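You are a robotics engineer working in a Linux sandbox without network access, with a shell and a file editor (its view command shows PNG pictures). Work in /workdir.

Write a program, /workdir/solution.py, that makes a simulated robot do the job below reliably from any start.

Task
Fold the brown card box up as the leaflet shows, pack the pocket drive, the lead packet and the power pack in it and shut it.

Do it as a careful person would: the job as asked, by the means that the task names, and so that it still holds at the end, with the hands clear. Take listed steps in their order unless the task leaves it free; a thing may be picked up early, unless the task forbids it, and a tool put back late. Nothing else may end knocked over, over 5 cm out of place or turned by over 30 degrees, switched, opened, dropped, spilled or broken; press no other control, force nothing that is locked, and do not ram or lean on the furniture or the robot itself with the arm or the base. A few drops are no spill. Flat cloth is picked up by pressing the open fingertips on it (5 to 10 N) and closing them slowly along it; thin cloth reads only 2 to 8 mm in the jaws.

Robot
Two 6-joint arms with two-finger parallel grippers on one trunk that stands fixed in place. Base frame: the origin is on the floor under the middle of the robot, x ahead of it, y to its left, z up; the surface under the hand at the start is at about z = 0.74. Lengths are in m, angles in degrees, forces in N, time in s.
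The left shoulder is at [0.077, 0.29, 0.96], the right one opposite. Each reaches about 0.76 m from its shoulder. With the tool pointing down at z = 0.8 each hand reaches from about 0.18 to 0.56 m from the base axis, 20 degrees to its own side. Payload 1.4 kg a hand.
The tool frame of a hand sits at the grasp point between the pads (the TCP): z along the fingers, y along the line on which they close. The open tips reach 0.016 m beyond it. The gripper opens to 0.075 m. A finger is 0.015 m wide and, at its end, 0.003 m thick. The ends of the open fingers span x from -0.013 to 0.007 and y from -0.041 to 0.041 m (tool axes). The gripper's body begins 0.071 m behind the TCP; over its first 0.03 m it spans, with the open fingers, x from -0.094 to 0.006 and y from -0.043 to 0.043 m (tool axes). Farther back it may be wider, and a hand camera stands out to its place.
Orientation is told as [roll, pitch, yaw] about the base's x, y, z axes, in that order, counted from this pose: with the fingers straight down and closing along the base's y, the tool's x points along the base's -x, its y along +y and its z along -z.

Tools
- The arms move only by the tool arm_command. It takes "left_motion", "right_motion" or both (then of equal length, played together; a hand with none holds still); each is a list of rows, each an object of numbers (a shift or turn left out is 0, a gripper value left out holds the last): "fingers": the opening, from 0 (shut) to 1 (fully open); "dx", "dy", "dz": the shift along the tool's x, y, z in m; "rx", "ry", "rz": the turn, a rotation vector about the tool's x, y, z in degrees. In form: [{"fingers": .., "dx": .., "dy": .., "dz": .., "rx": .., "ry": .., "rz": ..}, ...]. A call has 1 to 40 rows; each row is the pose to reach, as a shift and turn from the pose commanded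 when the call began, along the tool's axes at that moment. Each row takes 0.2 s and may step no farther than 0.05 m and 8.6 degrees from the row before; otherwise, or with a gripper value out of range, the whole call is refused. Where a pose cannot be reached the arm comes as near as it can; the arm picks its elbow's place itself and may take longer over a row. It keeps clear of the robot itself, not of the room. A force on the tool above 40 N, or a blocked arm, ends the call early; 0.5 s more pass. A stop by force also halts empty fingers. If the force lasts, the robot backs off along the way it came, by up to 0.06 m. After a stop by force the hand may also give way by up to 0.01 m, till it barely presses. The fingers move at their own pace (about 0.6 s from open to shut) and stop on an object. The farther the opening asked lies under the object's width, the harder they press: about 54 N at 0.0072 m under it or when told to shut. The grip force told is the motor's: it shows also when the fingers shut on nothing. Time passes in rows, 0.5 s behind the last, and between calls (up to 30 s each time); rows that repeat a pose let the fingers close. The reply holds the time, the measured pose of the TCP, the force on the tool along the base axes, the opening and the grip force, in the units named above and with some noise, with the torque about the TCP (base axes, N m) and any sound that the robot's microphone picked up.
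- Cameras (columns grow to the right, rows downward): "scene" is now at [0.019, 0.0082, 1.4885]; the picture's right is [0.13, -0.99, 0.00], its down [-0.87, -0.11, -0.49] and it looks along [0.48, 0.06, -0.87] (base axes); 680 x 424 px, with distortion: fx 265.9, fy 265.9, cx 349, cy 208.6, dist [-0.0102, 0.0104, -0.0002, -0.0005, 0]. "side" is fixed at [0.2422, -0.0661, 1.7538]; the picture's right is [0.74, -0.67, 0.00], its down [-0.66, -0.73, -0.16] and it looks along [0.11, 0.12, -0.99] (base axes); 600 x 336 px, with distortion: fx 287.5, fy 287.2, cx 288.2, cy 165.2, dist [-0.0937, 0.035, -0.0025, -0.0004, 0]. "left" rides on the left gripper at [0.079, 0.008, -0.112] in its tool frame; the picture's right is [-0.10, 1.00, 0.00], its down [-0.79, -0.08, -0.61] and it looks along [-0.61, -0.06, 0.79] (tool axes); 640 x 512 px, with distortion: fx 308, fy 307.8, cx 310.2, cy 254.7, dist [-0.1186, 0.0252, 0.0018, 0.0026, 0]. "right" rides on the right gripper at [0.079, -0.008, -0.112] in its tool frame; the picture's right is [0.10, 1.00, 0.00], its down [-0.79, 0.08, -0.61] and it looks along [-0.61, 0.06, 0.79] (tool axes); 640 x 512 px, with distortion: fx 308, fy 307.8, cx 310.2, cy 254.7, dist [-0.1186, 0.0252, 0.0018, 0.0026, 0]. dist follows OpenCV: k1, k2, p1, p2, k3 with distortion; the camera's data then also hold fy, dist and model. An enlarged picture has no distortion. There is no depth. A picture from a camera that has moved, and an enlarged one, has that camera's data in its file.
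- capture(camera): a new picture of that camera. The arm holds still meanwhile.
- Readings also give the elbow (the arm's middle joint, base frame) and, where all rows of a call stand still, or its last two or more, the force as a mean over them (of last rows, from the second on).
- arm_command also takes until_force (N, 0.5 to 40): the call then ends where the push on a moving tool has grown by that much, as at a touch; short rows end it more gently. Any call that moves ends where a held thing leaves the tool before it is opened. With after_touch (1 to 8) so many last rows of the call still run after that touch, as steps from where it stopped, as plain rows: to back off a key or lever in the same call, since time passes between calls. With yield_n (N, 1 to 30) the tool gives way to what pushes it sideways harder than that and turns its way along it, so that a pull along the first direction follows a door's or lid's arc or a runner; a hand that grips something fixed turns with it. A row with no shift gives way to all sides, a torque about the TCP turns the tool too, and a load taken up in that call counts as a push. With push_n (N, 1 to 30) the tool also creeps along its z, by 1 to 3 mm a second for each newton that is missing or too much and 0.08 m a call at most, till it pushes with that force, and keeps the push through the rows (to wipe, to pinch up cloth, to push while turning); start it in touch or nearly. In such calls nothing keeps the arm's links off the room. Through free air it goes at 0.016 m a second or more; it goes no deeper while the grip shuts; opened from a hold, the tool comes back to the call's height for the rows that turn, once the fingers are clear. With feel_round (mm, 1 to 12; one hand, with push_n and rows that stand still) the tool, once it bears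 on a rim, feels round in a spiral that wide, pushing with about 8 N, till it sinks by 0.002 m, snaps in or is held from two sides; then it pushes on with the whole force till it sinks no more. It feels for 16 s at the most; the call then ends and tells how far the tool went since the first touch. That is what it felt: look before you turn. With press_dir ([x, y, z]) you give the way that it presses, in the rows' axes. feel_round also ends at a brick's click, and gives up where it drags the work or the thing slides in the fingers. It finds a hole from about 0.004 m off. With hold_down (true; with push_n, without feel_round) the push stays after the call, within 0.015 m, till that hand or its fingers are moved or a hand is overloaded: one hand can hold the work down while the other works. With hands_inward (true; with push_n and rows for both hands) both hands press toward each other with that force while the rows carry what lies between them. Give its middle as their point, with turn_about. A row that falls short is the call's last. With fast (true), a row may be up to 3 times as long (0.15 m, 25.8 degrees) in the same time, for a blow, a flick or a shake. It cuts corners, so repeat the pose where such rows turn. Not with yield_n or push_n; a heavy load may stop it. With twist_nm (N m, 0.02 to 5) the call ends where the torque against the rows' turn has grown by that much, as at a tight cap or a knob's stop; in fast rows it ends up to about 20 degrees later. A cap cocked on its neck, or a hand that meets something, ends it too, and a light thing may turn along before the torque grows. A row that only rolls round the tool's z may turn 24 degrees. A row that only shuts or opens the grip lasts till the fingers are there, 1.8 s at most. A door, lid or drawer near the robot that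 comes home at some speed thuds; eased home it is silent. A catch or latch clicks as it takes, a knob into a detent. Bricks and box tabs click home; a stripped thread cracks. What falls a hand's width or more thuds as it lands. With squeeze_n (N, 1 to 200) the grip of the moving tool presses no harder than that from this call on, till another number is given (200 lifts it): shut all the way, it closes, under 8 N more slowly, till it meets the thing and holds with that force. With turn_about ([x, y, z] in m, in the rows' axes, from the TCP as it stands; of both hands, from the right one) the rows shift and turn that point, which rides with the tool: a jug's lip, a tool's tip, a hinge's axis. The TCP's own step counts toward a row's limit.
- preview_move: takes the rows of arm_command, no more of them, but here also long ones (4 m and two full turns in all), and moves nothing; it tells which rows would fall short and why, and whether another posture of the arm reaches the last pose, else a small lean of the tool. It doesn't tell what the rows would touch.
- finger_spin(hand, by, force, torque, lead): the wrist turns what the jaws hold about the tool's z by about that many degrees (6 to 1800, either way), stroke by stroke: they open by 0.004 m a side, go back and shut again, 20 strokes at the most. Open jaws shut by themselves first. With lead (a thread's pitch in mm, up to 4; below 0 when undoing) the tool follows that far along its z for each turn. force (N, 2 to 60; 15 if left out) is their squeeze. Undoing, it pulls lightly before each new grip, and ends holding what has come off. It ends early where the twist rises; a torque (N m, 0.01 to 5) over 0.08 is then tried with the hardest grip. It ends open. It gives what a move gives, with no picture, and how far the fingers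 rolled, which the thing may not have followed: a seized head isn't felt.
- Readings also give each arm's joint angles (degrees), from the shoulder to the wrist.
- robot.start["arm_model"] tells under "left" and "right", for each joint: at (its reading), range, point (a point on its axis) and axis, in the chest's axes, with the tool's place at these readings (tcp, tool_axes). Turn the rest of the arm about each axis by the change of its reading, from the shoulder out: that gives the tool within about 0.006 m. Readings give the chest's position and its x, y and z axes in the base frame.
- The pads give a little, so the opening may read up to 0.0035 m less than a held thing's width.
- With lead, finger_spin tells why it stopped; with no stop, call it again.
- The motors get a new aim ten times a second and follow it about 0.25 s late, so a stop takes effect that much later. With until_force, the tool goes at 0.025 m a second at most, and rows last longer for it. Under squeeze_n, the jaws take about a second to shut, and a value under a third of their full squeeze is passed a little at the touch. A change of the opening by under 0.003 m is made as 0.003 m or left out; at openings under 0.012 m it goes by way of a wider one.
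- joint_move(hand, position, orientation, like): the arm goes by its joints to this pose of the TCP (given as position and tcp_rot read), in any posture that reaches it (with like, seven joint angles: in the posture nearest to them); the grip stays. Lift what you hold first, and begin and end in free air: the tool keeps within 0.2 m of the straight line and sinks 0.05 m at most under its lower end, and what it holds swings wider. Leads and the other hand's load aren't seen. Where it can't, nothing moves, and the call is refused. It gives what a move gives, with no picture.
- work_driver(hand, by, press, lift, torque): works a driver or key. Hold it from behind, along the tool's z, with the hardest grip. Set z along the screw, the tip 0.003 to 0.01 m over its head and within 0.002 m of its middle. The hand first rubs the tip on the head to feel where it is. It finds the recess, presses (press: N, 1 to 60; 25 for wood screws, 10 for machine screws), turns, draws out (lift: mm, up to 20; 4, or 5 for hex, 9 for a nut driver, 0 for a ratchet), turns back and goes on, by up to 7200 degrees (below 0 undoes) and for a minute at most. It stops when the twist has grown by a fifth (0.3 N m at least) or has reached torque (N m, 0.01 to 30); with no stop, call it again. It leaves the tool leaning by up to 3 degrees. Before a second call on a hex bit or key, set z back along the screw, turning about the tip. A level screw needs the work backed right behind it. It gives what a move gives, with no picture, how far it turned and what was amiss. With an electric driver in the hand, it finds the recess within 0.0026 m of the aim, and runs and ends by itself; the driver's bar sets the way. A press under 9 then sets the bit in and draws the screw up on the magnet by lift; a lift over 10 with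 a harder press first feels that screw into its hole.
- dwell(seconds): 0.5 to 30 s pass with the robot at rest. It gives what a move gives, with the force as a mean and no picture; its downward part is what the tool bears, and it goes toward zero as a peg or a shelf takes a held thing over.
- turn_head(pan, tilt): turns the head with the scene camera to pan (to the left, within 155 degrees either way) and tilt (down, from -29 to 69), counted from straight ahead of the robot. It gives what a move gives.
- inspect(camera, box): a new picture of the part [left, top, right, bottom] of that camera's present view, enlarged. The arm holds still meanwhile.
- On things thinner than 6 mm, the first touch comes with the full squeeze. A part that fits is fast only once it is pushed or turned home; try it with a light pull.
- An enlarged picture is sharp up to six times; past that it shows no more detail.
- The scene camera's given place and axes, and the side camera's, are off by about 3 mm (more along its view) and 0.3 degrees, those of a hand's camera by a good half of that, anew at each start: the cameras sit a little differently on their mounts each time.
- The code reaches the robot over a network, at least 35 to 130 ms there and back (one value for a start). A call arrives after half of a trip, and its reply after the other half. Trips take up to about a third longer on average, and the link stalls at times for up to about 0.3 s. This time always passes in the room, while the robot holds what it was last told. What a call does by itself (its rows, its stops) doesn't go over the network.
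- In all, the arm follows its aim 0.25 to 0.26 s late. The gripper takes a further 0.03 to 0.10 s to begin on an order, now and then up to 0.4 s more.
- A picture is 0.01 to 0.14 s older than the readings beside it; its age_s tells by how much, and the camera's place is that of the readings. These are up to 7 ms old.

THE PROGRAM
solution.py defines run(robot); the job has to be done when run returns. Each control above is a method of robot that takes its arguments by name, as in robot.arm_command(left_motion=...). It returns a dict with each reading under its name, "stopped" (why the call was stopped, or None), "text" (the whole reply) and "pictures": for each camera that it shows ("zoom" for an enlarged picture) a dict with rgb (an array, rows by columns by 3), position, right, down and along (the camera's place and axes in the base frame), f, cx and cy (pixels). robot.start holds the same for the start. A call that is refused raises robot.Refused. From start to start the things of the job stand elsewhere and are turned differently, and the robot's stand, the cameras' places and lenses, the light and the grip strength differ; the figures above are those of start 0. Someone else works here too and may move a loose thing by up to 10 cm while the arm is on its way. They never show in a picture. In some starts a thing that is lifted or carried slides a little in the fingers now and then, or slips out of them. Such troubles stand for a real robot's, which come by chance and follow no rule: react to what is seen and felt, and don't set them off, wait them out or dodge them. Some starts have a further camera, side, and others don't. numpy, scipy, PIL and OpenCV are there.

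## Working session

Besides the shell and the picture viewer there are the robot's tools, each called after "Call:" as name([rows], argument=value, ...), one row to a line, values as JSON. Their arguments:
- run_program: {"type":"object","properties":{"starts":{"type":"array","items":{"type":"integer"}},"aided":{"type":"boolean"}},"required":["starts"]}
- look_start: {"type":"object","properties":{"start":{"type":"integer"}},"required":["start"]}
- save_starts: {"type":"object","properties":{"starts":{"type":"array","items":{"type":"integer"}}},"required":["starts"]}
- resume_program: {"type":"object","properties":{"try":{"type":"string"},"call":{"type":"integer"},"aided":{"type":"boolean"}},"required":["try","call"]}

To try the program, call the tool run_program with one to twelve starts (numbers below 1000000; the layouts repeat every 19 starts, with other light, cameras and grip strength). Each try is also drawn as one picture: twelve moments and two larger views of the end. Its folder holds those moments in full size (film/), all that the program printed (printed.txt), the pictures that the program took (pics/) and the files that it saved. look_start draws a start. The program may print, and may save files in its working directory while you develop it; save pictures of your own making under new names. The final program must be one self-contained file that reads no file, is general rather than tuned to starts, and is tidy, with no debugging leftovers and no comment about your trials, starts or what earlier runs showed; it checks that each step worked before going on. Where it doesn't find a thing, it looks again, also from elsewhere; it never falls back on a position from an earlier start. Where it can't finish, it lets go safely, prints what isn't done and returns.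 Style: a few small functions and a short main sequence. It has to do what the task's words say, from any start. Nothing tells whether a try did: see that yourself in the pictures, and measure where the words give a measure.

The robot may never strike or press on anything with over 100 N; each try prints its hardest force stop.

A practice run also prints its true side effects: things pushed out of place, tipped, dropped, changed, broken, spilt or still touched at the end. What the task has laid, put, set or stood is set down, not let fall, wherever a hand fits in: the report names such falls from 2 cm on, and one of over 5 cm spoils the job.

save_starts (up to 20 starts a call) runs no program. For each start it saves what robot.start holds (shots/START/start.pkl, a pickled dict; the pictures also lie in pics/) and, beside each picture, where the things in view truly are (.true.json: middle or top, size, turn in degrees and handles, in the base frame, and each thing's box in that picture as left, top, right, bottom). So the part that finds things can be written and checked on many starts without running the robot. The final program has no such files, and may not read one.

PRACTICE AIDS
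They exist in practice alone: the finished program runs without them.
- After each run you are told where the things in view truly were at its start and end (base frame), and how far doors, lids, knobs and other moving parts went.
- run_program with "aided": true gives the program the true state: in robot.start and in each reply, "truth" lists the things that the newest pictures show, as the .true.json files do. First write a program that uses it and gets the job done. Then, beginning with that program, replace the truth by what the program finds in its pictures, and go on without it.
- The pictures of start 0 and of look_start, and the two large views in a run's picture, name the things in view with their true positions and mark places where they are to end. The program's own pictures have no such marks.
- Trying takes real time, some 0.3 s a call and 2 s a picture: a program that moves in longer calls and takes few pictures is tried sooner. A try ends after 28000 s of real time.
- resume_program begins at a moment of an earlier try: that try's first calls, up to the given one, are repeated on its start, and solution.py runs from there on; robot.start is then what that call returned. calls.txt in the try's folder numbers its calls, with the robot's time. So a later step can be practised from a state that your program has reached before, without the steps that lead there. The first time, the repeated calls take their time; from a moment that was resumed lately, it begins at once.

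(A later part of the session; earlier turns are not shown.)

```bash
cd /workdir; sed -n 290,490p dev/src/50_skills.py
```

```text
        rig.add(OTHER[hand], raised(hold, 0.008), 0.007)
        press(rig, OTHER[hand], hold)
        rig.align()
    pushes = pushes[1:] * np.linspace(*forces, len(pushes) - 1)[:, None]
    follow(rig, hand, path[3:-2], pushes, stride=1 if sprung else 3)
    rig.wait(dwell)
    rig.add(hand, path[-2], 0.008)
    rig.add(hand, path[-1], 0.02)
    lift_off(rig, OTHER[hand], hold)
    park(rig, hand, OTHER[hand])


def plan_pinch(rig, hand, panel, spots, states, held=None, swing=0, skews=(0,), touch=(), others=None, push=None):
    """The path on which the fingers pinch a panel and take it through the states.

    Where the panel swings round the line of the pinch, the hand follows only a part of that turn."""
    frames, paths, taste = frames_of(panel, states), [], []
    for (rank, spot), flip, skew, slip in itertools.product(enumerate(spots), (90, -90), skews,
                                                            (0.4, 0.6, 0.8) if swing else (0,)):
        turns = np.add.outer(np.arange(0.0, 360, 10), np.linspace(0, -slip * swing, len(states)))
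        rotations = (frames[:, :3, :3] @ turn(PANELS[panel][2], skew)
                     @ turn(Z, turns.ravel()).reshape(*turns.shape, 3, 3) @ turn(X, flip))
        tools = pose(rotations, carry(frames, (*spot, CARD / 2)), PINCH)[rotations[..., 2, 2].max(1) < -0.4]
        backed = tools[:, [0, -1]] @ pose(place=-0.05 * Z)
        paths.append(np.concatenate([backed[:, :1], tools, backed[:, 1:]], 1))
        taste.append(0.5 * degrees_between(-tools[..., :3, 2], Z).mean(1) + abs(skew) + 20 * slip + 5 * rank)
    paths = np.concatenate(paths)
    states = states[:1] + states + states[-1:]
    best, hold = choose(rig, hand, paths, np.concatenate(taste), 0.025, states, (panel, *touch), held, others, push)
    return paths[best], hold


def take_hold(rig, hand, path, squeeze):
    rig.add(hand, path[1], 0.015)
    rig.align()
    rig.stay(hand, 4, 0)
    rig.play(squeeze_n=squeeze)
    rig.gripping = hand


def let_go(rig, hand, tool):
    rig.add(hand, tool, 0.008)
    rig.stay(hand, 3, 0.025)
    rig.add(hand, tool @ pose(place=-0.05 * Z), 0.02)


def directions(path, point=PINCH):
    return unit(np.gradient(carry(path, point), axis=0))


def ear_spot(ear):
    return np.sign(PANELS[ear][3][0]) * (0.1036, 0.123)


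def raise_side(rig, side, angle):
    """Pinch a side's upright back ear and swing the side up by it."""
    hand = side.split()[0]
    ear = f'{hand} back ear'
    states = bending({**rig.box, ear: 90}, side, angle, 12)
    swing = SIGN[hand] * (rig.box[side] - angle)
    path, hold = plan_pinch(rig, hand, ear, [ear_spot(ear)], states, holding(hand), swing, SKEWS)
    line_up(rig, hand, path[0], 0.025, hold)
    take_hold(rig, hand, path, 10)
    forces = directions(path[1:-1]) * np.linspace(4, 3 + angle / 15, len(states))[:, None]
    follow(rig, hand, path[2:-1], forces[1:], PINCH)
    rig.wait(4)
    rig.add(hand, path[-2:-4:-1], 0.008)
    let_go(rig, hand, path[max(len(path) - 5, 1)])
    lift_off(rig, OTHER[hand], hold)
    park(rig, hand, OTHER[hand])


def way_to(start, goal):
    """Level poses from one to another, close enough together to be checked."""
    change = inv(start) @ goal
    count = int(max(abs(yaw_of(change)) / 15, np.linalg.norm(change[:3, 3]) / 0.03)) + 2
    return [start @ flat_pose(*change[:2, 3] * s, yaw_of(change) * s, 0) for s in np.linspace(0, 1, count)]


def slide_box(rig, hand, panel, spots, goal):
    """Pinch an upright panel and slide the whole box by it."""
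    states = [{**rig.box, 'floor': place} for place in way_to(rig.place, goal)]
    path, _ = plan_pinch(rig, hand, panel, spots, states, skews=SKEWS)
    travel(rig, hand, path[0], 0.025)
    take_hold(rig, hand, path, 30)
    rig.add(hand, path[2:-1], 0.012)
    rig.stay(hand, 2)
    let_go(rig, hand, path[-2])
    rig.set_box(states[-1])
    park(rig, hand)


def tipping(box, wall, angle):
    """States in which a wall lies flat while the floor swings up round its crease."""
    states = bending({**box, wall: 0}, wall, angle, 10)
    return [{**state, 'floor': box['floor'] @ hinge(wall, -state[wall])} for state in states]


def room_to_swing(states):
    """How far the raised card stays from the robot's plate."""
    rim = np.concatenate([outline_points(panel_frames(state)) for state in states])
    return rim[rim[:, 2] > PLATE[0][2], 0].min(initial=1) - PLATE[1][0]


def tip_floor(rig, hand, panel, spots, held, angle, force, touch=()):
    """Bend a flat wall's crease: one hand presses that wall down, the other swings the floor up."""
    wall = held[0]
    states = tipping(rig.box, wall, angle)
    rig.effort = 4000 * (0.005 - room_to_swing(states))
    if rig.effort > 100:
        raise Setback('the card has no room to swing')
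    swing = SIGN[hand] * angle * wall.endswith('side') + np.sign(PANELS[panel][1][1]) * angle * (wall == 'back wall')
    path, hold = plan_pinch(rig, hand, panel, spots, states, held, -swing, SKEWS, touch)
    line_up(rig, hand, path[0], 0.025, hold)
    take_hold(rig, hand, path, 18)
    forces = directions(path[1:-1]) * force * np.linspace(0.4, 1, len(states))[:, None]
    follow(rig, hand, path[2:-1], forces[1:], PINCH)
    rig.wait(3)
    half = len(states) // 2 + 1
    rig.add(hand, path[-2:half - 1:-1], 0.012)
    lift_off(rig, OTHER[hand], hold)
    rig.align()
    rig.add(hand, path[half:0:-1], 0.012)
    let_go(rig, hand, path[1])
    park(rig, hand, OTHER[hand])


# Stages of the roll: the three front creases' angles, the push backward and upward, and how far from
# its crease the inner wall is pushed (mm; 0 is at its edge, less is the opening while the near finger pushes).
ROLL = np.array([(6, 33, 2, 0, 0, 0), (20, 42, 6, 2, 1, 0), (42, 54, 8, 3, 0.5, 0), (58, 62, 9, 3.5, -1.5, 0),
                 (74, 68, 10, 3, -3, 0), (88, 72, 10, 2, -5, 29), (90, 78, 16, 1, -6, 30), (90, 80, 32, 0, -6, 31),
                 (90, 82, 48, 0, -4, 34), (90, 84, 60, 0, -2, 42)])


def roll_stages(box):
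    """The stages of the roll; a wall that is curled already is first stood up by the near finger."""
    wall, top, inner = (box[crease] for crease in FRONT)
    if top + inner < 75:
        return ROLL
    standing_up = [(angle, top, inner, 3 + angle / 20, 0, -70) for angle in np.linspace(wall, 90, 3)]
    return np.r_[standing_up, [(90, top, inner, 7, 0, -44), (90, top + 10, inner, 4, -4, 30)],
                 ROLL[ROLL[:, 1:3].sum(1) > min(top + inner + 15, 140)]]


def plan_roll(rig, hand, stages):
    """The path on which the far finger rolls the inner wall over while the near one backs the front wall."""
    states = [{**rig.box, **dict(zip(FRONT, angles))} for angles in stages[:, :3]]
    sides, tilts, leans = np.array(list(itertools.product((1, -1), (25, 15), range(-10, 21, 5)))).T
    steps, openings, y = [], [], 0.028 * SIGN[hand]
    for state, angle, lever in zip(states, stages[:, :3].sum(1), stages[:, 5] / 1000):
        frames, share = panel_frames(state), 1.4 if lever < 0 else np.interp(angle, (90, 170, 190, 234), (0.5, 1, 1, 0))
        rotations = (rig.place[:3, :3] @ turn(X, -SIGN[hand] * leans) @ turn(Y, -tilts * share)
                     @ turn(Z, -90 * sides) @ DOWN)
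        ahead = rotations[:, :, 1] * sides[:, None]
        if lever < 0:
            tips = pose(rotations, carry(frames['front wall'], (-0.109, y, 0)) - lever * ahead, TIP)
            openings.append(np.full(len(tips), -lever))
        else:
            tips = (pose(rotations, carry(frames['inner wall'], (-0.1238 - lever, y, -0.001)), TIP) if lever
                    else under_edge('inner wall', frames['inner wall'], rotations, (-0.1645, y), -X, 0.015)[0])
            wall = carry(frames['front wall'], (-0.1165, 0, 0))
            behind = (carry(tips, TIP) - wall) @ rig.place[:3, 0] + np.interp(angle, (160, 180), (0.008, 0))
            openings.append(np.maximum(behind / (ahead @ rig.place[:3, 0]) * (angle > 135), 0.013))
        steps.append(shifted(tips, -ahead * openings[-1][:, None] / 2))
    outside = shifted(steps[0], -0.014 * rig.place[:3, 0])
    home = set_on(pose(rotations, carry(rig.place, (-0.07, y, 0)), TIP), TABLE + 0.006)
    paths = np.stack([raised(outside, 0.04), outside, *steps[1:], home, raised(home)], 1)
    taste = 2 * np.abs(leans - 10) + (25 - tilts) * (3 if stages[0, 5] else 1)
    best, _ = choose(rig, hand, paths, taste, 0.03, states[:1] + states + states[-1:] * 2,
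                     (*FRONT, 'floor', 'left front ear', 'right front ear'), push=-5 * Z)
    openings = np.array(openings)[:, best]
    return paths[best], openings, finger_point(openings, sides[best])


def plan_seat(rig, hand, x, spots, others=None):
    """A pose in which the shut fingertips lie lengthwise on the box's top, at this x and toward the hand's side."""
    choices = itertools.product(spots, range(0, 360, 90), range(0, 51, 10), range(-20, 21, 10))
    spots, yaws, leans, tilts = np.array(list(choices)).T
    rotations = rig.place[:3, :3] @ turn(X, -SIGN[hand] * leans) @ turn(Y, tilts) @ turn(Z, yaws) @ DOWN
    tools = set_on(pose(rotations, carry(rig.place, x * X + np.outer(spots, SIGN[hand] * Y)), TIP), TABLE + 0.0455)
    taste = 0.8 * leans + np.abs(tilts) + 100 * spots + 10 * (yaws % 180 > 0)
    best, _ = choose(rig, hand, np.stack([raised(tools, 0.03), tools, tools], 1), taste, 0, [{**rig.box, **TRAY}] * 3,
                     (*FRONT, f'{hand} front ear', f'{hand} side', 'lid', 'flap'), others=others, push=-30 * Z)
    return tools[best]


def plan_upright(rig, hand, others):
    """The path on which a hand pinches its side's back ear and presses that side upright by it."""
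    side, ear = f'{hand} side', f'{hand} back ear'
    states = bending({**rig.box, ear: 90}, side, 93, 12)
    return plan_pinch(rig, hand, ear, [ear_spot(ear)], states, None, SIGN[hand] * (rig.box[side] - 93), SKEWS,
                      others=others, push=-18 * Z)[0]


def press_upright(rig, hand, path, force=18):
    travel(rig, hand, path[0], 0.025)
    take_hold(rig, hand, path, 25)
    rig.add(hand, path[2:-1], 0.008, force=np.outer(np.linspace(3, 7, len(path) - 3), -Z), point=PINCH)
    rig.add(hand, shifted(path[-2], -force * FLEX * Z), 0.005, force=-force * Z, point=PINCH)
    rig.play()
```

```bash
cd /workdir; python - <<'E'
import ast,re
src=open('solution.py').read(); t=ast.parse(src)
names=[n.name for n in ast.walk(t) if isinstance(n,(ast.FunctionDef,ast.ClassDef))]
print('unused defs',[n for n in names if len(re.findall(r'\b'+n+r'\b',src))<2])
for f in [n for n in ast.walk(t) if isinstance(n,ast.FunctionDef)]:
    st={n.id for n in ast.walk(f) if isinstance(n,ast.Name) and isinstance(n.ctx,ast.Store)}|{a.arg for a in f.args.args}
    ld={n.id for n in ast.walk(f) if isinstance(n,ast.Name) and isinstance(n.ctx,ast.Load)}
    u=st-ld-{'_','self'}
    if u: print(f.name,u)
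top={n.id for s in t.body if isinstance(s,ast.Assign) for n in ast.walk(s) if isinstance(n,ast.Name) and isinstance(n.ctx,ast.Store)}
print('unused consts',[n for n in top if len(re.findall(r'\b'+n+r'\b',src))<2])
print(re.findall(r'\n\n\n\n+',src)[:3], len(names))
E
cp solution.py dev/final_090.py
```

```text
unused defs ['run']
unused consts []
[] 212
```

Call:
run_program(starts=[78,79,80,81,82,83,84,85,86,92])

```text
start 78: the program ran to its end; ended at 986 s after 386 calls; force stops 0; side effects: none; picture: runs/090_start78/film.png
truly, at the start (base frame, m): brown card box middle [0.31, -0.031, 0.741], turned -88.0 degrees; pocket drive middle [0.456, -0.272, 0.748], turned -26.0 degrees; brown card box inside top [0.312, -0.031, 0.743], turned -88.0 degrees; lead packet middle [0.261, -0.271, 0.751], turned -156.0 degrees; power pack middle [0.306, 0.197, 0.753], turned 28.0 degrees; brown card box right side middle [0.314, -0.149, 0.741], turned to 0.0 degrees (shut 90.0, open 0.0); brown card box left side middle [0.307, 0.087, 0.741], turned to 0.0 degrees (shut 90.0, open 0.0); brown card box left front ear middle [0.209, 0.084, 0.741], turned to -0.0 degrees (shut 90.0, open 0.0); brown card box front wall middle [0.214, -0.034, 0.741], turned to -0.0 degrees (shut 90.0, open 0.0); brown card box right back ear middle [0.409, -0.146, 0.741], turned to 0.0 degrees (shut 90.0, open 0.0); brown card box wall top middle [0.19, -0.034, 0.741], turned to -0.0 degrees (shut 90.0, open 0.0); brown card box inner wall middle [0.165, -0.035, 0.741], turned to 0.0 degrees (shut 90.0, open 0.0); brown card box right front ear middle [0.216, -0.152, 0.741], turned to -0.0 degrees (shut 90.0, open 0.0); brown card box left back ear middle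 [0.402, 0.09, 0.741], turned to 0.0 degrees (shut 90.0, open 0.0); brown card box back wall middle [0.406, -0.028, 0.741], turned to -0.0 degrees (shut 90.0, open 0.0); brown card box right lid wing middle [0.502, -0.134, 0.741], turned to 0.0 degrees (shut 90.0, open 0.0)
truly, at the end (base frame, m): brown card box middle [0.387, -0.046, 0.741], turned -43.0 degrees; pocket drive middle [0.432, -0.073, 0.751], turned 49.0 degrees; brown card box inside top [0.388, -0.045, 0.743], turned -43.0 degrees; lead packet middle [0.353, -0.002, 0.754], turned -132.0 degrees; power pack middle [0.387, -0.039, 0.756], turned 47.0 degrees; blue usb lead middle [0.355, 0.265, 0.743]; red usb lead middle [0.355, 0.307, 0.743]; blue usb plug middle [0.2, 0.278, 0.744], turned -90.0 degrees; red usb plug middle [0.2, 0.32, 0.744], turned -90.0 degrees; brown card box wall top middle [0.339, -0.099, 0.785], turned to 90.3 degrees (shut 90.0, open 0.0); brown card box right front ear middle [0.39, -0.146, 0.763], turned to 89.5 degrees (shut 90.0, open 0.0); usb hub middle [0.273, 0.45, 0.764], turned -90.0 degrees; drive bank middle [0.412, 0.45, 0.785], turned -90.0 degrees; brown card box front wall middle [0.337, -0.101, 0.763], turned to 89.3 degrees (shut 90.0, open 0.0); brown card box inner wall middle [0.342, -0.096, 0.763], turned to 88.7 degrees (shut 90.0, open 0.0); brown card box lid flap middle [0.344, -0.093, 0.762], turned to 88.0 degrees (shut 90.0, open 0.0)
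truly, parts that move: brown card box right side turns from 90 (shut) to 0 (open) degrees: 0 at the start, 0 to 138.4 on the way, 89.8 at the end; brown card box left side turns from 90 (shut) to 0 (open) degrees: 0 at the start, -12.8 to 92.3 on the way, 89.3 at the end; brown card box left front ear turns from 90 (shut) to 0 (open) degrees: -0 at the start, -0 to 155.3 on the way, 89.5 at the end; brown card box front wall turns from 90 (shut) to 0 (open) degrees: -0 at the start, -0 to 90.6 on the way, 89.3 at the end; brown card box right back ear turns from 90 (shut) to 0 (open) degrees: 0 at the start, -8.5 to 150.2 on the way, 90.1 at the end; brown card box wall top turns from 90 (shut) to 0 (open) degrees: -0 at the start, -0 to 97.8 on the way, 90.3 at the end; brown card box inner wall turns from 90 (shut) to 0 (open) degrees: 0 at the start, 0 to 109.8 on the way, 88.7 at the end; brown card box right front ear turns from 90 (shut) to 0 (open) degrees: -0 at the start, -8.5 to 135 on the way, 89.5 at the end
The box is folded, packed and shut.

start 79: the program ran to its end; ended at 1093 s after 434 calls; force stops 0; side effects: none; picture: runs/090_start79/film.png
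truly, at the start (base frame, m): brown card box middle [0.48, -0.101, 0.741], turned -102.0 degrees; pocket drive middle [0.373, -0.311, 0.748], turned -56.0 degrees; brown card box inside top [0.481, -0.101, 0.743], turned -102.0 degrees; lead packet middle [0.541, -0.316, 0.751], turned -178.0 degrees; power pack middle [0.539, 0.113, 0.753], turned -101.0 degrees; brown card box right front ear middle [0.359, -0.195, 0.741], turned to -0.0 degrees (shut 90.0, open 0.0); brown card box inner wall middle [0.338, -0.07, 0.741], turned to 0.0 degrees (shut 90.0, open 0.0); brown card box right side middle [0.455, -0.216, 0.741], turned to 0.0 degrees (shut 90.0, open 0.0); brown card box wall top middle [0.362, -0.075, 0.741], turned to -0.0 degrees (shut 90.0, open 0.0); brown card box left front ear middle [0.409, 0.035, 0.741], turned to -0.0 degrees (shut 90.0, open 0.0); brown card box front wall middle [0.386, -0.08, 0.741], turned to -0.0 degrees (shut 90.0, open 0.0); brown card box right back ear middle [0.548, -0.236, 0.741], turned to 0.0 degrees (shut 90.0, open 0.0); brown card box left side middle [0.505, 0.015, 0.741], turned to 0.0 degrees (shut 90.0, open 0.0); blue usb plug middle [0.35, 0.228, 0.744], turned -90.0 degrees; brown card box back wall middle [0.573, -0.121, 0.741], turned to -0.0 degrees (shut 90.0, open 0.0); brown card box right lid wing middle [0.642, -0.246, 0.741], turned to 0.0 degrees (shut 90.0, open 0.0)
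truly, at the end (base frame, m): brown card box middle [0.386, -0.102, 0.741], turned -42.0 degrees; pocket drive middle [0.431, -0.125, 0.751], turned 47.0 degrees; brown card box inside top [0.387, -0.1, 0.743], turned -42.0 degrees; lead packet middle [0.354, -0.054, 0.754], turned -134.0 degrees; power pack middle [0.384, -0.093, 0.756], turned -133.0 degrees; brown card box wall top middle [0.339, -0.154, 0.785], turned to 88.9 degrees (shut 90.0, open 0.0); brown card box right front ear middle [0.39, -0.201, 0.763], turned to 89.5 degrees (shut 90.0, open 0.0); brown card box front wall middle [0.336, -0.157, 0.763], turned to 89.3 degrees (shut 90.0, open 0.0); red usb plug middle [0.35, 0.27, 0.744], turned -90.0 degrees; brown card box inner wall middle [0.341, -0.151, 0.764], turned to 90.1 degrees (shut 90.0, open 0.0); blue usb plug middle [0.35, 0.228, 0.744], turned -90.0 degrees; brown card box lid flap middle [0.344, -0.148, 0.761], turned to 84.0 degrees (shut 90.0, open 0.0); brown card box left front ear middle [0.287, -0.107, 0.763], turned to 89.5 degrees (shut 90.0, open 0.0); usb hub middle [0.423, 0.4, 0.764], turned -90.0 degrees; brown card box lid middle [0.391, -0.096, 0.781], turned to 95.5 degrees (shut 90.0, open 0.0); brown card box right side middle [0.458, -0.166, 0.763], turned to 89.7 degrees (shut 90.0, open 0.0)
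truly, parts that move: brown card box right front ear turns from 90 (shut) to 0 (open) degrees: -0 at the start, -16 to 136.1 on the way, 89.5 at the end; brown card box inner wall turns from 90 (shut) to 0 (open) degrees: 0 at the start, 0 to 110.1 on the way, 90.1 at the end; brown card box right side turns from 90 (shut) to 0 (open) degrees: 0 at the start, 0 to 141.8 on the way, 89.7 at the end; brown card box wall top turns from 90 (shut) to 0 (open) degrees: -0 at the start, -0 to 91.8 on the way, 88.9 at the end; brown card box left front ear turns from 90 (shut) to 0 (open) degrees: -0 at the start, -0 to 155.3 on the way, 89.5 at the end; brown card box front wall turns from 90 (shut) to 0 (open) degrees: -0 at the start, -0 to 90.6 on the way, 89.3 at the end; brown card box right back ear turns from 90 (shut) to 0 (open) degrees: 0 at the start, -16 to 150.4 on the way, 90.1 at the end; brown card box left side turns from 90 (shut) to 0 (open) degrees: 0 at the start, -8.8 to 92.2 on the way, 89.6 at the end
Setback: the lead packet has moved
Setback: a hand was stopped: stopped in row 3 (right hand): the held thing left the tool; the commanded pose is now the measured one
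The box is folded, packed and shut.

start 80: the program ran to its end; ended at 949 s after 370 calls; force stops 0; side effects: none; picture: runs/090_start80/film.png
truly, at the start (base frame, m): brown card box middle [0.384, -0.019, 0.741], turned -116.0 degrees; pocket drive middle [0.323, -0.254, 0.748], turned 142.0 degrees; brown card box inside top [0.386, -0.02, 0.743], turned -116.0 degrees; lead packet middle [0.544, -0.293, 0.751], turned 152.0 degrees; power pack middle [0.31, 0.201, 0.753], turned 44.0 degrees; brown card box right side middle [0.332, -0.125, 0.741], turned to 0.0 degrees (shut 90.0, open 0.0); brown card box right back ear middle [0.417, -0.167, 0.741], turned to 0.0 degrees (shut 90.0, open 0.0); brown card box inner wall middle [0.254, 0.045, 0.741], turned to 0.0 degrees (shut 90.0, open 0.0); brown card box wall top middle [0.276, 0.035, 0.741], turned to -0.0 degrees (shut 90.0, open 0.0); brown card box front wall middle [0.298, 0.024, 0.741], turned to -0.0 degrees (shut 90.0, open 0.0); brown card box left front ear middle [0.349, 0.13, 0.741], turned to -0.0 degrees (shut 90.0, open 0.0); brown card box right front ear middle [0.244, -0.081, 0.741], turned to -0.0 degrees (shut 90.0, open 0.0); brown card box right lid wing middle [0.506, -0.2, 0.741], turned to 0.0 degrees (shut 90.0, open 0.0); brown card box left side middle [0.436, 0.087, 0.741], turned to 0.0 degrees (shut 90.0, open 0.0); brown card box back wall middle [0.47, -0.061, 0.741], turned to -0.0 degrees (shut 90.0, open 0.0); blue usb plug middle [0.25, 0.278, 0.744], turned -90.0 degrees
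truly, at the end (base frame, m): brown card box middle [0.387, -0.049, 0.741], turned -42.0 degrees; pocket drive middle [0.434, -0.072, 0.751], turned -132.0 degrees; brown card box inside top [0.388, -0.047, 0.743], turned -42.0 degrees; lead packet middle [0.352, -0.003, 0.754], turned -132.0 degrees; power pack middle [0.383, -0.039, 0.756], turned 47.0 degrees; blue usb plug middle [0.25, 0.278, 0.744], turned -90.0 degrees; red usb plug middle [0.25, 0.32, 0.744], turned -90.0 degrees; blue usb lead middle [0.405, 0.265, 0.743]; brown card box wall top middle [0.339, -0.101, 0.785], turned to 89.3 degrees (shut 90.0, open 0.0); red usb lead middle [0.405, 0.307, 0.743]; brown card box right front ear middle [0.391, -0.148, 0.763], turned to 89.5 degrees (shut 90.0, open 0.0); usb hub middle [0.323, 0.45, 0.764], turned -90.0 degrees; brown card box front wall middle [0.337, -0.104, 0.763], turned to 89.3 degrees (shut 90.0, open 0.0); brown card box inner wall middle [0.342, -0.099, 0.763], turned to 89.8 degrees (shut 90.0, open 0.0); brown card box lid flap middle [0.345, -0.095, 0.762], turned to 85.3 degrees (shut 90.0, open 0.0); drive bank middle [0.462, 0.45, 0.785], turned -90.0 degrees
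truly, parts that move: brown card box right side turns from 90 (shut) to 0 (open) degrees: 0 at the start, 0 to 141.9 on the way, 89.4 at the end; brown card box right back ear turns from 90 (shut) to 0 (open) degrees: 0 at the start, -16.5 to 149.9 on the way, 90.1 at the end; brown card box inner wall turns from 90 (shut) to 0 (open) degrees: 0 at the start, 0 to 109.6 on the way, 89.8 at the end; brown card box wall top turns from 90 (shut) to 0 (open) degrees: -0 at the start, -0 to 98 on the way, 89.3 at the end; brown card box front wall turns from 90 (shut) to 0 (open) degrees: -0 at the start, -0 to 90.6 on the way, 89.3 at the end; brown card box left front ear turns from 90 (shut) to 0 (open) degrees: -0 at the start, -0 to 155.5 on the way, 89.5 at the end; brown card box right front ear turns from 90 (shut) to 0 (open) degrees: -0 at the start, -16.5 to 136.1 on the way, 89.5 at the end; brown card box right lid wing turns from 90 (shut) to 0 (open) degrees: 0 at the start, 0 to 153.1 on the way, 88.1 at the end
The box is folded, packed and shut.

start 81: the program ran to its end; ended at 1034 s after 406 calls; force stops 0; side effects: none; picture: runs/090_start81/film.png
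truly, at the start (base frame, m): brown card box middle [0.39, -0.028, 0.741], turned -98.0 degrees; pocket drive middle [0.297, -0.254, 0.748], turned 151.0 degrees; brown card box inside top [0.392, -0.028, 0.743], turned -98.0 degrees; lead packet middle [0.495, -0.249, 0.751], turned 161.0 degrees; power pack middle [0.561, 0.122, 0.753], turned 55.0 degrees; usb hub middle [0.323, 0.45, 0.764], turned -90.0 degrees; drive bank middle [0.462, 0.45, 0.785], turned -90.0 degrees; brown card box right side middle [0.373, -0.145, 0.741], turned to 0.0 degrees (shut 90.0, open 0.0); brown card box right front ear middle [0.277, -0.131, 0.741], turned to -0.0 degrees (shut 90.0, open 0.0); brown card box right back ear middle [0.468, -0.158, 0.741], turned to 0.0 degrees (shut 90.0, open 0.0); red usb lead middle [0.405, 0.307, 0.743]; red usb plug middle [0.25, 0.32, 0.744], turned -90.0 degrees; blue usb lead middle [0.405, 0.265, 0.743]; brown card box front wall middle [0.296, -0.014, 0.741], turned to -0.0 degrees (shut 90.0, open 0.0); blue usb plug middle [0.25, 0.278, 0.744], turned -90.0 degrees; brown card box wall top middle [0.271, -0.011, 0.741], turned to -0.0 degrees (shut 90.0, open 0.0)
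truly, at the end (base frame, m): brown card box middle [0.386, -0.047, 0.741], turned -42.0 degrees; pocket drive middle [0.43, -0.071, 0.751], turned -130.0 degrees; brown card box inside top [0.387, -0.046, 0.743], turned -42.0 degrees; lead packet middle [0.349, -0.002, 0.754], turned -132.0 degrees; power pack middle [0.382, -0.038, 0.756], turned 46.0 degrees; blue usb plug middle [0.25, 0.278, 0.744], turned -90.0 degrees; red usb plug middle [0.25, 0.32, 0.744], turned -90.0 degrees; brown card box wall top middle [0.338, -0.1, 0.784], turned to 91.4 degrees (shut 90.0, open 0.0); blue usb lead middle [0.405, 0.265, 0.743]; red usb lead middle [0.405, 0.307, 0.743]; brown card box right front ear middle [0.39, -0.147, 0.763], turned to 89.5 degrees (shut 90.0, open 0.0); usb hub middle [0.323, 0.45, 0.764], turned -90.0 degrees; brown card box front wall middle [0.336, -0.103, 0.763], turned to 89.4 degrees (shut 90.0, open 0.0); brown card box inner wall middle [0.341, -0.098, 0.763], turned to 88.6 degrees (shut 90.0, open 0.0); brown card box lid flap middle [0.343, -0.094, 0.762], turned to 83.7 degrees (shut 90.0, open 0.0); drive bank middle [0.462, 0.45, 0.785], turned -90.0 degrees
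truly, parts that move: brown card box right side turns from 90 (shut) to 0 (open) degrees: 0 at the start, 0 to 144.1 on the way, 89.9 at the end; brown card box right front ear turns from 90 (shut) to 0 (open) degrees: -0 at the start, -22.6 to 136.1 on the way, 89.5 at the end; brown card box right back ear turns from 90 (shut) to 0 (open) degrees: 0 at the start, -22.6 to 151.1 on the way, 90.1 at the end; brown card box front wall turns from 90 (shut) to 0 (open) degrees: -0 at the start, -0 to 90.6 on the way, 89.4 at the end; brown card box wall top turns from 90 (shut) to 0 (open) degrees: -0 at the start, -0 to 97.8 on the way, 91.4 at the end; brown card box inner wall turns from 90 (shut) to 0 (open) degrees: 0 at the start, 0 to 109.8 on the way, 88.6 at the end; brown card box left front ear turns from 90 (shut) to 0 (open) degrees: -0 at the start, -0 to 154.8 on the way, 89.5 at the end; brown card box left side turns from 90 (shut) to 0 (open) degrees: 0 at the start, -7.9 to 92.2 on the way, 89.4 at the end
The box is folded, packed and shut.

start 82: the program ran to its end; ended at 1034 s after 406 calls; force stops 0; side effects: none; picture: runs/090_start82/film.png
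truly, at the start (base frame, m): brown card box middle [0.307, 0.045, 0.741], turned -101.0 degrees; pocket drive middle [0.267, -0.172, 0.748], turned -70.0 degrees; brown card box inside top [0.308, 0.045, 0.743], turned -101.0 degrees; lead packet middle [0.569, -0.171, 0.751], turned 143.0 degrees; power pack middle [0.44, 0.293, 0.753], turned -90.0 degrees; brown card box left side middle [0.33, 0.161, 0.741], turned to 0.0 degrees (shut 90.0, open 0.0); brown card box left front ear middle [0.234, 0.18, 0.741], turned to -0.0 degrees (shut 90.0, open 0.0); brown card box front wall middle [0.213, 0.064, 0.741], turned to -0.0 degrees (shut 90.0, open 0.0); brown card box left back ear middle [0.423, 0.142, 0.741], turned to 0.0 degrees (shut 90.0, open 0.0); brown card box wall top middle [0.188, 0.069, 0.741], turned to -0.0 degrees (shut 90.0, open 0.0); brown card box inner wall middle [0.164, 0.074, 0.741], turned to 0.0 degrees (shut 90.0, open 0.0); brown card box back wall middle [0.401, 0.027, 0.741], turned to -0.0 degrees (shut 90.0, open 0.0); brown card box left lid wing middle [0.513, 0.115, 0.741], turned to 0.0 degrees (shut 90.0, open 0.0); blue usb lead middle [0.355, 0.365, 0.743]; brown card box right side middle [0.284, -0.071, 0.741], turned to 0.0 degrees (shut 90.0, open 0.0); brown card box right front ear middle [0.188, -0.051, 0.741], turned to -0.0 degrees (shut 90.0, open 0.0)
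truly, at the end (base frame, m): brown card box middle [0.385, -0.01, 0.741], turned -41.0 degrees; pocket drive middle [0.433, -0.033, 0.751], turned 49.0 degrees; brown card box inside top [0.387, -0.009, 0.743], turned -41.0 degrees; lead packet middle [0.349, 0.034, 0.754], turned -130.0 degrees; power pack middle [0.383, -0.002, 0.756], turned 49.0 degrees; blue usb lead middle [0.355, 0.365, 0.743]; blue usb plug middle [0.2, 0.378, 0.744], turned -90.0 degrees; red usb lead middle [0.355, 0.407, 0.743]; brown card box wall top middle [0.339, -0.064, 0.785], turned to 90.1 degrees (shut 90.0, open 0.0); brown card box right front ear middle [0.391, -0.11, 0.763], turned to 89.5 degrees (shut 90.0, open 0.0); red usb plug middle [0.2, 0.42, 0.744], turned -90.0 degrees; brown card box left back ear middle [0.378, 0.091, 0.763], turned to 89.3 degrees (shut 90.0, open 0.0); brown card box front wall middle [0.336, -0.066, 0.763], turned to 89.3 degrees (shut 90.0, open 0.0); brown card box inner wall middle [0.341, -0.061, 0.763], turned to 89.0 degrees (shut 90.0, open 0.0); brown card box left lid wing middle [0.319, 0.054, 0.767], turned to 88.6 degrees (shut 90.0, open 0.0); brown card box lid flap middle [0.344, -0.058, 0.765], turned to 85.8 degrees (shut 90.0, open 0.0)
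truly, parts that move: brown card box left side turns from 90 (shut) to 0 (open) degrees: 0 at the start, -8.5 to 92.2 on the way, 89.2 at the end; brown card box left front ear turns from 90 (shut) to 0 (open) degrees: -0 at the start, -0 to 155.2 on the way, 89.5 at the end; brown card box front wall turns from 90 (shut) to 0 (open) degrees: -0 at the start, -0 to 90.6 on the way, 89.3 at the end; brown card box left back ear turns from 90 (shut) to 0 (open) degrees: 0 at the start, 0 to 161.5 on the way, 89.3 at the end; brown card box wall top turns from 90 (shut) to 0 (open) degrees: -0 at the start, -0.8 to 97 on the way, 90.1 at the end; brown card box inner wall turns from 90 (shut) to 0 (open) degrees: 0 at the start, -0.4 to 109.9 on the way, 89 at the end; brown card box back wall turns from 90 (shut) to 0 (open) degrees: -0 at the start, -0.9 to 90.6 on the way, 90.6 at the end; brown card box left lid wing turns from 90 (shut) to 0 (open) degrees: 0 at the start, 0 to 152.5 on the way, 88.6 at the end
Setback: the power pack has moved
The box is folded, packed and shut.

start 83: the program ran to its end; ended at 970 s after 389 calls; force stops 0; side effects: none; picture: runs/090_start83/film.png
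truly, at the start (base frame, m): brown card box middle [0.429, -0.025, 0.741], turned -69.0 degrees; pocket drive middle [0.4, -0.261, 0.748], turned -93.0 degrees; brown card box inside top [0.431, -0.024, 0.743], turned -69.0 degrees; lead packet middle [0.604, -0.241, 0.751], turned -12.0 degrees; power pack middle [0.528, 0.193, 0.753], turned 78.0 degrees; usb hub middle [0.373, 0.45, 0.764], turned -90.0 degrees; brown card box right front ear middle [0.379, -0.17, 0.741], turned to -0.0 degrees (shut 90.0, open 0.0); drive bank middle [0.512, 0.45, 0.785], turned -90.0 degrees; brown card box inner wall middle [0.294, -0.076, 0.741], turned to 0.0 degrees (shut 90.0, open 0.0); brown card box wall top middle [0.316, -0.067, 0.741], turned to -0.0 degrees (shut 90.0, open 0.0); brown card box front wall middle [0.34, -0.059, 0.741], turned to -0.0 degrees (shut 90.0, open 0.0); brown card box right side middle [0.471, -0.135, 0.741], turned to 0.0 degrees (shut 90.0, open 0.0); red usb plug middle [0.3, 0.32, 0.744], turned -90.0 degrees; red usb lead middle [0.455, 0.307, 0.743]; blue usb plug middle [0.3, 0.278, 0.744], turned -90.0 degrees; brown card box right back ear middle [0.56, -0.101, 0.741], turned to 0.0 degrees (shut 90.0, open 0.0)
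truly, at the end (base frame, m): brown card box middle [0.382, -0.046, 0.741], turned -42.0 degrees; pocket drive middle [0.425, -0.07, 0.751], turned -133.0 degrees; brown card box inside top [0.383, -0.044, 0.743], turned -42.0 degrees; lead packet middle [0.344, -0.002, 0.754], turned 48.0 degrees; power pack middle [0.379, -0.037, 0.756], turned 49.0 degrees; blue usb plug middle [0.3, 0.278, 0.744], turned -90.0 degrees; red usb plug middle [0.3, 0.32, 0.744], turned -90.0 degrees; brown card box wall top middle [0.334, -0.099, 0.785], turned to 88.7 degrees (shut 90.0, open 0.0); brown card box right front ear middle [0.386, -0.145, 0.763], turned to 89.5 degrees (shut 90.0, open 0.0); usb hub middle [0.373, 0.45, 0.764], turned -90.0 degrees; brown card box front wall middle [0.332, -0.101, 0.763], turned to 89.3 degrees (shut 90.0, open 0.0); brown card box inner wall middle [0.337, -0.096, 0.764], turned to 90.3 degrees (shut 90.0, open 0.0); brown card box lid flap middle [0.34, -0.092, 0.765], turned to 85.7 degrees (shut 90.0, open 0.0); blue usb lead middle [0.455, 0.265, 0.743]; red usb lead middle [0.455, 0.307, 0.743]; brown card box left front ear middle [0.283, -0.052, 0.763], turned to 89.5 degrees (shut 90.0, open 0.0)
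truly, parts that move: brown card box right front ear turns from 90 (shut) to 0 (open) degrees: -0 at the start, -21.7 to 134.9 on the way, 89.5 at the end; brown card box inner wall turns from 90 (shut) to 0 (open) degrees: 0 at the start, 0 to 110.4 on the way, 90.3 at the end; brown card box wall top turns from 90 (shut) to 0 (open) degrees: -0 at the start, -0 to 92 on the way, 88.7 at the end; brown card box front wall turns from 90 (shut) to 0 (open) degrees: -0 at the start, -0 to 90.6 on the way, 89.3 at the end; brown card box right side turns from 90 (shut) to 0 (open) degrees: 0 at the start, 0 to 143.8 on the way, 89.7 at the end; brown card box right back ear turns from 90 (shut) to 0 (open) degrees: 0 at the start, -21.7 to 150 on the way, 90.1 at the end; brown card box left front ear turns from 90 (shut) to 0 (open) degrees: -0 at the start, -0 to 155.2 on the way, 89.5 at the end; brown card box left side turns from 90 (shut) to 0 (open) degrees: 0 at the start, -12 to 92.3 on the way, 89.2 at the end
The box is folded, packed and shut.

start 84: the program ran to its end; ended at 1009 s after 396 calls; force stops 0; side effects: none; picture: runs/090_start84/film.png
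truly, at the start (base frame, m): brown card box middle [0.309, 0.044, 0.741], turned -100.0 degrees; pocket drive middle [0.259, -0.159, 0.748], turned 73.0 degrees; brown card box inside top [0.311, 0.044, 0.743], turned -100.0 degrees; lead packet middle [0.39, -0.148, 0.751], turned 44.0 degrees; power pack middle [0.381, 0.279, 0.753], turned 152.0 degrees; brown card box right side middle [0.289, -0.073, 0.741], turned to 0.0 degrees (shut 90.0, open 0.0); brown card box left side middle [0.329, 0.16, 0.741], turned to 0.0 degrees (shut 90.0, open 0.0); brown card box right back ear middle [0.383, -0.089, 0.741], turned to -0.0 degrees (shut 90.0, open 0.0); brown card box left front ear middle [0.233, 0.177, 0.741], turned to -0.0 degrees (shut 90.0, open 0.0); brown card box front wall middle [0.215, 0.06, 0.741], turned to -0.0 degrees (shut 90.0, open 0.0); brown card box left back ear middle [0.423, 0.144, 0.741], turned to 0.0 degrees (shut 90.0, open 0.0); brown card box back wall middle [0.403, 0.028, 0.741], turned to -0.0 degrees (shut 90.0, open 0.0); brown card box wall top middle [0.19, 0.065, 0.741], turned to -0.0 degrees (shut 90.0, open 0.0); brown card box right front ear middle [0.192, -0.056, 0.741], turned to -0.0 degrees (shut 90.0, open 0.0); brown card box inner wall middle [0.166, 0.069, 0.741], turned to 0.0 degrees (shut 90.0, open 0.0); brown card box right lid wing middle [0.477, -0.095, 0.741], turned to 0.0 degrees (shut 90.0, open 0.0)
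truly, at the end (base frame, m): brown card box middle [0.385, -0.008, 0.741], turned -41.0 degrees; pocket drive middle [0.432, -0.028, 0.751], turned 46.0 degrees; brown card box inside top [0.387, -0.007, 0.743], turned -41.0 degrees; lead packet middle [0.347, 0.037, 0.754], turned 49.0 degrees; power pack middle [0.383, -0.001, 0.756], turned -133.0 degrees; blue usb lead middle [0.355, 0.365, 0.743]; blue usb plug middle [0.2, 0.378, 0.744], turned -90.0 degrees; red usb lead middle [0.355, 0.407, 0.743]; brown card box right front ear middle [0.391, -0.107, 0.763], turned to 89.5 degrees (shut 90.0, open 0.0); brown card box wall top middle [0.338, -0.062, 0.785], turned to 90.5 degrees (shut 90.0, open 0.0); red usb plug middle [0.2, 0.42, 0.744], turned -90.0 degrees; brown card box left back ear middle [0.378, 0.093, 0.763], turned to 89.4 degrees (shut 90.0, open 0.0); brown card box front wall middle [0.336, -0.064, 0.763], turned to 89.3 degrees (shut 90.0, open 0.0); brown card box left lid wing middle [0.319, 0.057, 0.767], turned to 87.4 degrees (shut 90.0, open 0.0); brown card box inner wall middle [0.341, -0.059, 0.763], turned to 88.5 degrees (shut 90.0, open 0.0); brown card box left side middle [0.313, 0.056, 0.763], turned to 89.3 degrees (shut 90.0, open 0.0)
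truly, parts that move: brown card box right side turns from 90 (shut) to 0 (open) degrees: 0 at the start, 0 to 142.8 on the way, 89.6 at the end; brown card box left side turns from 90 (shut) to 0 (open) degrees: 0 at the start, -7.7 to 92.3 on the way, 89.3 at the end; brown card box right back ear turns from 90 (shut) to 0 (open) degrees: -0 at the start, -19 to 151.3 on the way, 90.1 at the end; brown card box left front ear turns from 90 (shut) to 0 (open) degrees: -0 at the start, -0 to 154.8 on the way, 89.5 at the end; brown card box front wall turns from 90 (shut) to 0 (open) degrees: -0 at the start, -0 to 90.6 on the way, 89.3 at the end; brown card box left back ear turns from 90 (shut) to 0 (open) degrees: 0 at the start, 0 to 160.4 on the way, 89.4 at the end; brown card box back wall turns from 90 (shut) to 0 (open) degrees: -0 at the start, -1 to 90.6 on the way, 90.6 at the end; brown card box wall top turns from 90 (shut) to 0 (open) degrees: -0 at the start, -0 to 97.4 on the way, 90.5 at the end
The box is folded, packed and shut.

start 85: the program ran to its end; ended at 1021 s after 400 calls; force stops 0; side effects: none; picture: runs/090_start85/film.png
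truly, at the start (base frame, m): brown card box middle [0.342, -0.055, 0.741], turned -105.0 degrees; pocket drive middle [0.334, -0.317, 0.748], turned -153.0 degrees; brown card box inside top [0.344, -0.055, 0.743], turned -105.0 degrees; lead packet middle [0.471, -0.325, 0.751], turned 11.0 degrees; power pack middle [0.466, 0.149, 0.753], turned -114.0 degrees; brown card box left front ear middle [0.279, 0.085, 0.741], turned to -0.0 degrees (shut 90.0, open 0.0); brown card box front wall middle [0.25, -0.03, 0.741], turned to -0.0 degrees (shut 90.0, open 0.0); brown card box wall top middle [0.226, -0.023, 0.741], turned to -0.0 degrees (shut 90.0, open 0.0); brown card box inner wall middle [0.202, -0.017, 0.741], turned to 0.0 degrees (shut 90.0, open 0.0); brown card box left side middle [0.374, 0.059, 0.741], turned to 0.0 degrees (shut 90.0, open 0.0); brown card box right side middle [0.311, -0.169, 0.741], turned to 0.0 degrees (shut 90.0, open 0.0); brown card box right back ear middle [0.403, -0.194, 0.741], turned to 0.0 degrees (shut 90.0, open 0.0); brown card box right front ear middle [0.217, -0.143, 0.741], turned to -0.0 degrees (shut 90.0, open 0.0); blue usb plug middle [0.2, 0.228, 0.744], turned -90.0 degrees; blue usb lead middle [0.355, 0.215, 0.743]; brown card box left back ear middle [0.465, 0.034, 0.741], turned to 0.0 degrees (shut 90.0, open 0.0)
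truly, at the end (base frame, m): brown card box middle [0.375, -0.1, 0.741], turned -41.0 degrees; pocket drive middle [0.42, -0.122, 0.751], turned -131.0 degrees; brown card box inside top [0.377, -0.098, 0.743], turned -41.0 degrees; lead packet middle [0.337, -0.056, 0.754], turned 47.0 degrees; power pack middle [0.371, -0.093, 0.756], turned -134.0 degrees; brown card box wall top middle [0.329, -0.153, 0.785], turned to 88.2 degrees (shut 90.0, open 0.0); usb hub middle [0.273, 0.4, 0.764], turned -90.0 degrees; brown card box right front ear middle [0.381, -0.199, 0.763], turned to 89.5 degrees (shut 90.0, open 0.0); brown card box front wall middle [0.326, -0.156, 0.763], turned to 89.3 degrees (shut 90.0, open 0.0); brown card box lid flap middle [0.334, -0.147, 0.768], turned to 86.6 degrees (shut 90.0, open 0.0); red usb lead middle [0.355, 0.257, 0.743]; brown card box inner wall middle [0.331, -0.15, 0.764], turned to 90.8 degrees (shut 90.0, open 0.0); red usb plug middle [0.2, 0.27, 0.744], turned -90.0 degrees; drive bank middle [0.412, 0.4, 0.785], turned -90.0 degrees; blue usb lead middle [0.355, 0.215, 0.743]; blue usb plug middle [0.2, 0.228, 0.744], turned -90.0 degrees
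truly, parts that move: brown card box left front ear turns from 90 (shut) to 0 (open) degrees: -0 at the start, -0 to 156.2 on the way, 89.5 at the end; brown card box front wall turns from 90 (shut) to 0 (open) degrees: -0 at the start, -0 to 90.6 on the way, 89.3 at the end; brown card box wall top turns from 90 (shut) to 0 (open) degrees: -0 at the start, -0 to 89.7 on the way, 88.2 at the end; brown card box inner wall turns from 90 (shut) to 0 (open) degrees: 0 at the start, 0 to 111 on the way, 90.8 at the end; brown card box left side turns from 90 (shut) to 0 (open) degrees: 0 at the start, -8.1 to 92.2 on the way, 89.1 at the end; brown card box right side turns from 90 (shut) to 0 (open) degrees: 0 at the start, 0 to 142.6 on the way, 90.2 at the end; brown card box right back ear turns from 90 (shut) to 0 (open) degrees: 0 at the start, -18.5 to 147.9 on the way, 90.1 at the end; brown card box right front ear turns from 90 (shut) to 0 (open) degrees: -0 at the start, -18.5 to 131.1 on the way, 89.5 at the end
The box is folded, packed and shut.

start 86: the program ran to its end; ended at 963 s after 385 calls; force stops 0; side effects: none; picture: runs/090_start86/film.png
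truly, at the start (base frame, m): brown card box middle [0.404, -0.036, 0.741], turned -99.0 degrees; pocket drive middle [0.446, -0.271, 0.748], turned 13.0 degrees; brown card box inside top [0.406, -0.036, 0.743], turned -99.0 degrees; lead packet middle [0.593, -0.271, 0.751], turned 115.0 degrees; power pack middle [0.457, 0.172, 0.753], turned 177.0 degrees; brown card box right side middle [0.386, -0.152, 0.741], turned to 0.0 degrees (shut 90.0, open 0.0); brown card box right front ear middle [0.289, -0.137, 0.741], turned to -0.0 degrees (shut 90.0, open 0.0); brown card box inner wall middle [0.261, -0.013, 0.741], turned to 0.0 degrees (shut 90.0, open 0.0); brown card box wall top middle [0.285, -0.017, 0.741], turned to -0.0 degrees (shut 90.0, open 0.0); brown card box left front ear middle [0.326, 0.096, 0.741], turned to -0.0 degrees (shut 90.0, open 0.0); brown card box front wall middle [0.31, -0.021, 0.741], turned to -0.0 degrees (shut 90.0, open 0.0); brown card box right back ear middle [0.48, -0.167, 0.741], turned to 0.0 degrees (shut 90.0, open 0.0); brown card box left side middle [0.423, 0.081, 0.741], turned to 0.0 degrees (shut 90.0, open 0.0); brown card box back wall middle [0.499, -0.051, 0.741], turned to -0.0 degrees (shut 90.0, open 0.0); brown card box right lid wing middle [0.574, -0.172, 0.741], turned to 0.0 degrees (shut 90.0, open 0.0); blue usb plug middle [0.3, 0.278, 0.744], turned -90.0 degrees
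truly, at the end (base frame, m): brown card box middle [0.382, -0.049, 0.741], turned -42.0 degrees; pocket drive middle [0.426, -0.074, 0.751], turned 49.0 degrees; brown card box inside top [0.383, -0.048, 0.743], turned -42.0 degrees; lead packet middle [0.345, -0.006, 0.754], turned -132.0 degrees; power pack middle [0.378, -0.039, 0.756], turned -133.0 degrees; blue usb plug middle [0.3, 0.278, 0.744], turned -90.0 degrees; red usb plug middle [0.3, 0.32, 0.744], turned -90.0 degrees; brown card box wall top middle [0.335, -0.102, 0.785], turned to 89.0 degrees (shut 90.0, open 0.0); brown card box right front ear middle [0.386, -0.148, 0.763], turned to 89.5 degrees (shut 90.0, open 0.0); brown card box front wall middle [0.332, -0.105, 0.763], turned to 89.3 degrees (shut 90.0, open 0.0); brown card box inner wall middle [0.337, -0.099, 0.764], turned to 90.1 degrees (shut 90.0, open 0.0); usb hub middle [0.373, 0.45, 0.764], turned -90.0 degrees; brown card box lid flap middle [0.34, -0.096, 0.761], turned to 84.7 degrees (shut 90.0, open 0.0); blue usb lead middle [0.455, 0.265, 0.743]; red usb lead middle [0.455, 0.307, 0.743]; brown card box left front ear middle [0.283, -0.056, 0.763], turned to 89.5 degrees (shut 90.0, open 0.0)
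truly, parts that move: brown card box right side turns from 90 (shut) to 0 (open) degrees: 0 at the start, 0 to 143.4 on the way, 89.6 at the end; brown card box right front ear turns from 90 (shut) to 0 (open) degrees: -0 at the start, -20.7 to 135.6 on the way, 89.5 at the end; brown card box inner wall turns from 90 (shut) to 0 (open) degrees: 0 at the start, 0 to 110.6 on the way, 90.1 at the end; brown card box wall top turns from 90 (shut) to 0 (open) degrees: -0 at the start, -0 to 89 on the way, 89 at the end; brown card box left front ear turns from 90 (shut) to 0 (open) degrees: -0 at the start, -0 to 154.7 on the way, 89.5 at the end; brown card box front wall turns from 90 (shut) to 0 (open) degrees: -0 at the start, -0 to 90.3 on the way, 89.3 at the end; brown card box right back ear turns from 90 (shut) to 0 (open) degrees: 0 at the start, -20.6 to 153.3 on the way, 90.1 at the end; brown card box left side turns from 90 (shut) to 0 (open) degrees: 0 at the start, -6.9 to 92.2 on the way, 89.6 at the end
The box is folded, packed and shut.

start 92: the program ran to its end; ended at 1149 s after 442 calls; force stops 2, the hardest at 46 N; side effects: none; picture: runs/090_start92/film.png
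truly, at the start (base frame, m): brown card box middle [0.333, 0.051, 0.741], turned -80.0 degrees; pocket drive middle [0.261, -0.16, 0.748], turned -172.0 degrees; brown card box inside top [0.335, 0.051, 0.743], turned -80.0 degrees; lead packet middle [0.566, -0.159, 0.751], turned 1.0 degrees; power pack middle [0.407, 0.297, 0.753], turned 83.0 degrees; brown card box left side middle [0.313, 0.167, 0.741], turned to 0.0 degrees (shut 90.0, open 0.0); brown card box right side middle [0.354, -0.065, 0.741], turned to 0.0 degrees (shut 90.0, open 0.0); brown card box right front ear middle [0.258, -0.082, 0.741], turned to -0.0 degrees (shut 90.0, open 0.0); brown card box left front ear middle [0.216, 0.15, 0.741], turned to -0.0 degrees (shut 90.0, open 0.0); brown card box left back ear middle [0.406, 0.184, 0.741], turned to 0.0 degrees (shut 90.0, open 0.0); brown card box front wall middle [0.239, 0.034, 0.741], turned to -0.0 degrees (shut 90.0, open 0.0); brown card box back wall middle [0.428, 0.068, 0.741], turned to -0.0 degrees (shut 90.0, open 0.0); brown card box right back ear middle [0.448, -0.048, 0.741], turned to 0.0 degrees (shut 90.0, open 0.0); brown card box wall top middle [0.215, 0.03, 0.741], turned to -0.0 degrees (shut 90.0, open 0.0); brown card box inner wall middle [0.191, 0.026, 0.741], turned to 0.0 degrees (shut 90.0, open 0.0); brown card box left lid wing middle [0.5, 0.191, 0.741], turned to 0.0 degrees (shut 90.0, open 0.0)
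truly, at the end (base frame, m): brown card box middle [0.389, -0.012, 0.741], turned -42.0 degrees; pocket drive middle [0.433, -0.037, 0.751], turned -132.0 degrees; brown card box inside top [0.39, -0.01, 0.743], turned -42.0 degrees; lead packet middle [0.352, 0.033, 0.754], turned 48.0 degrees; power pack middle [0.385, -0.003, 0.756], turned 46.0 degrees; blue usb lead middle [0.355, 0.365, 0.743]; red usb lead middle [0.355, 0.407, 0.743]; blue usb plug middle [0.2, 0.378, 0.744], turned -90.0 degrees; brown card box right front ear middle [0.393, -0.111, 0.763], turned to 89.5 degrees (shut 90.0, open 0.0); brown card box wall top middle [0.341, -0.065, 0.785], turned to 89.6 degrees (shut 90.0, open 0.0); red usb plug middle [0.2, 0.42, 0.744], turned -90.0 degrees; brown card box left back ear middle [0.382, 0.089, 0.763], turned to 89.5 degrees (shut 90.0, open 0.0); brown card box front wall middle [0.339, -0.067, 0.763], turned to 89.3 degrees (shut 90.0, open 0.0); brown card box left lid wing middle [0.322, 0.052, 0.767], turned to 87.4 degrees (shut 90.0, open 0.0); brown card box left side middle [0.317, 0.053, 0.763], turned to 89.1 degrees (shut 90.0, open 0.0); brown card box inner wall middle [0.344, -0.062, 0.763], turned to 89.5 degrees (shut 90.0, open 0.0)
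truly, parts that move: brown card box left side turns from 90 (shut) to 0 (open) degrees: 0 at the start, -6 to 92.2 on the way, 89.1 at the end; brown card box right side turns from 90 (shut) to 0 (open) degrees: 0 at the start, 0 to 141 on the way, 89.6 at the end; brown card box right front ear turns from 90 (shut) to 0 (open) degrees: -0 at the start, -13.8 to 132 on the way, 89.5 at the end; brown card box left front ear turns from 90 (shut) to 0 (open) degrees: -0 at the start, -0 to 154.2 on the way, 89.5 at the end; brown card box left back ear turns from 90 (shut) to 0 (open) degrees: 0 at the start, 0 to 161.4 on the way, 89.5 at the end; brown card box front wall turns from 90 (shut) to 0 (open) degrees: -0 at the start, -0 to 90.2 on the way, 89.3 at the end; brown card box back wall turns from 90 (shut) to 0 (open) degrees: -0 at the start, -1 to 90.6 on the way, 90.6 at the end; brown card box right back ear turns from 90 (shut) to 0 (open) degrees: 0 at the start, -13.8 to 154.3 on the way, 90.1 at the end
Setback: a hand was stopped: stopped in row 2 (right hand): the force on the tool passed its limit at 46 N (the readings are from after the stop); the commanded pose is now the measured one
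Setback: a hand was stopped: stopped in row 2 (right hand): the force on the tool passed its limit at 42 N (the readings are from after the stop); the commanded pose is now the measured one
The box is folded, packed and shut.
```

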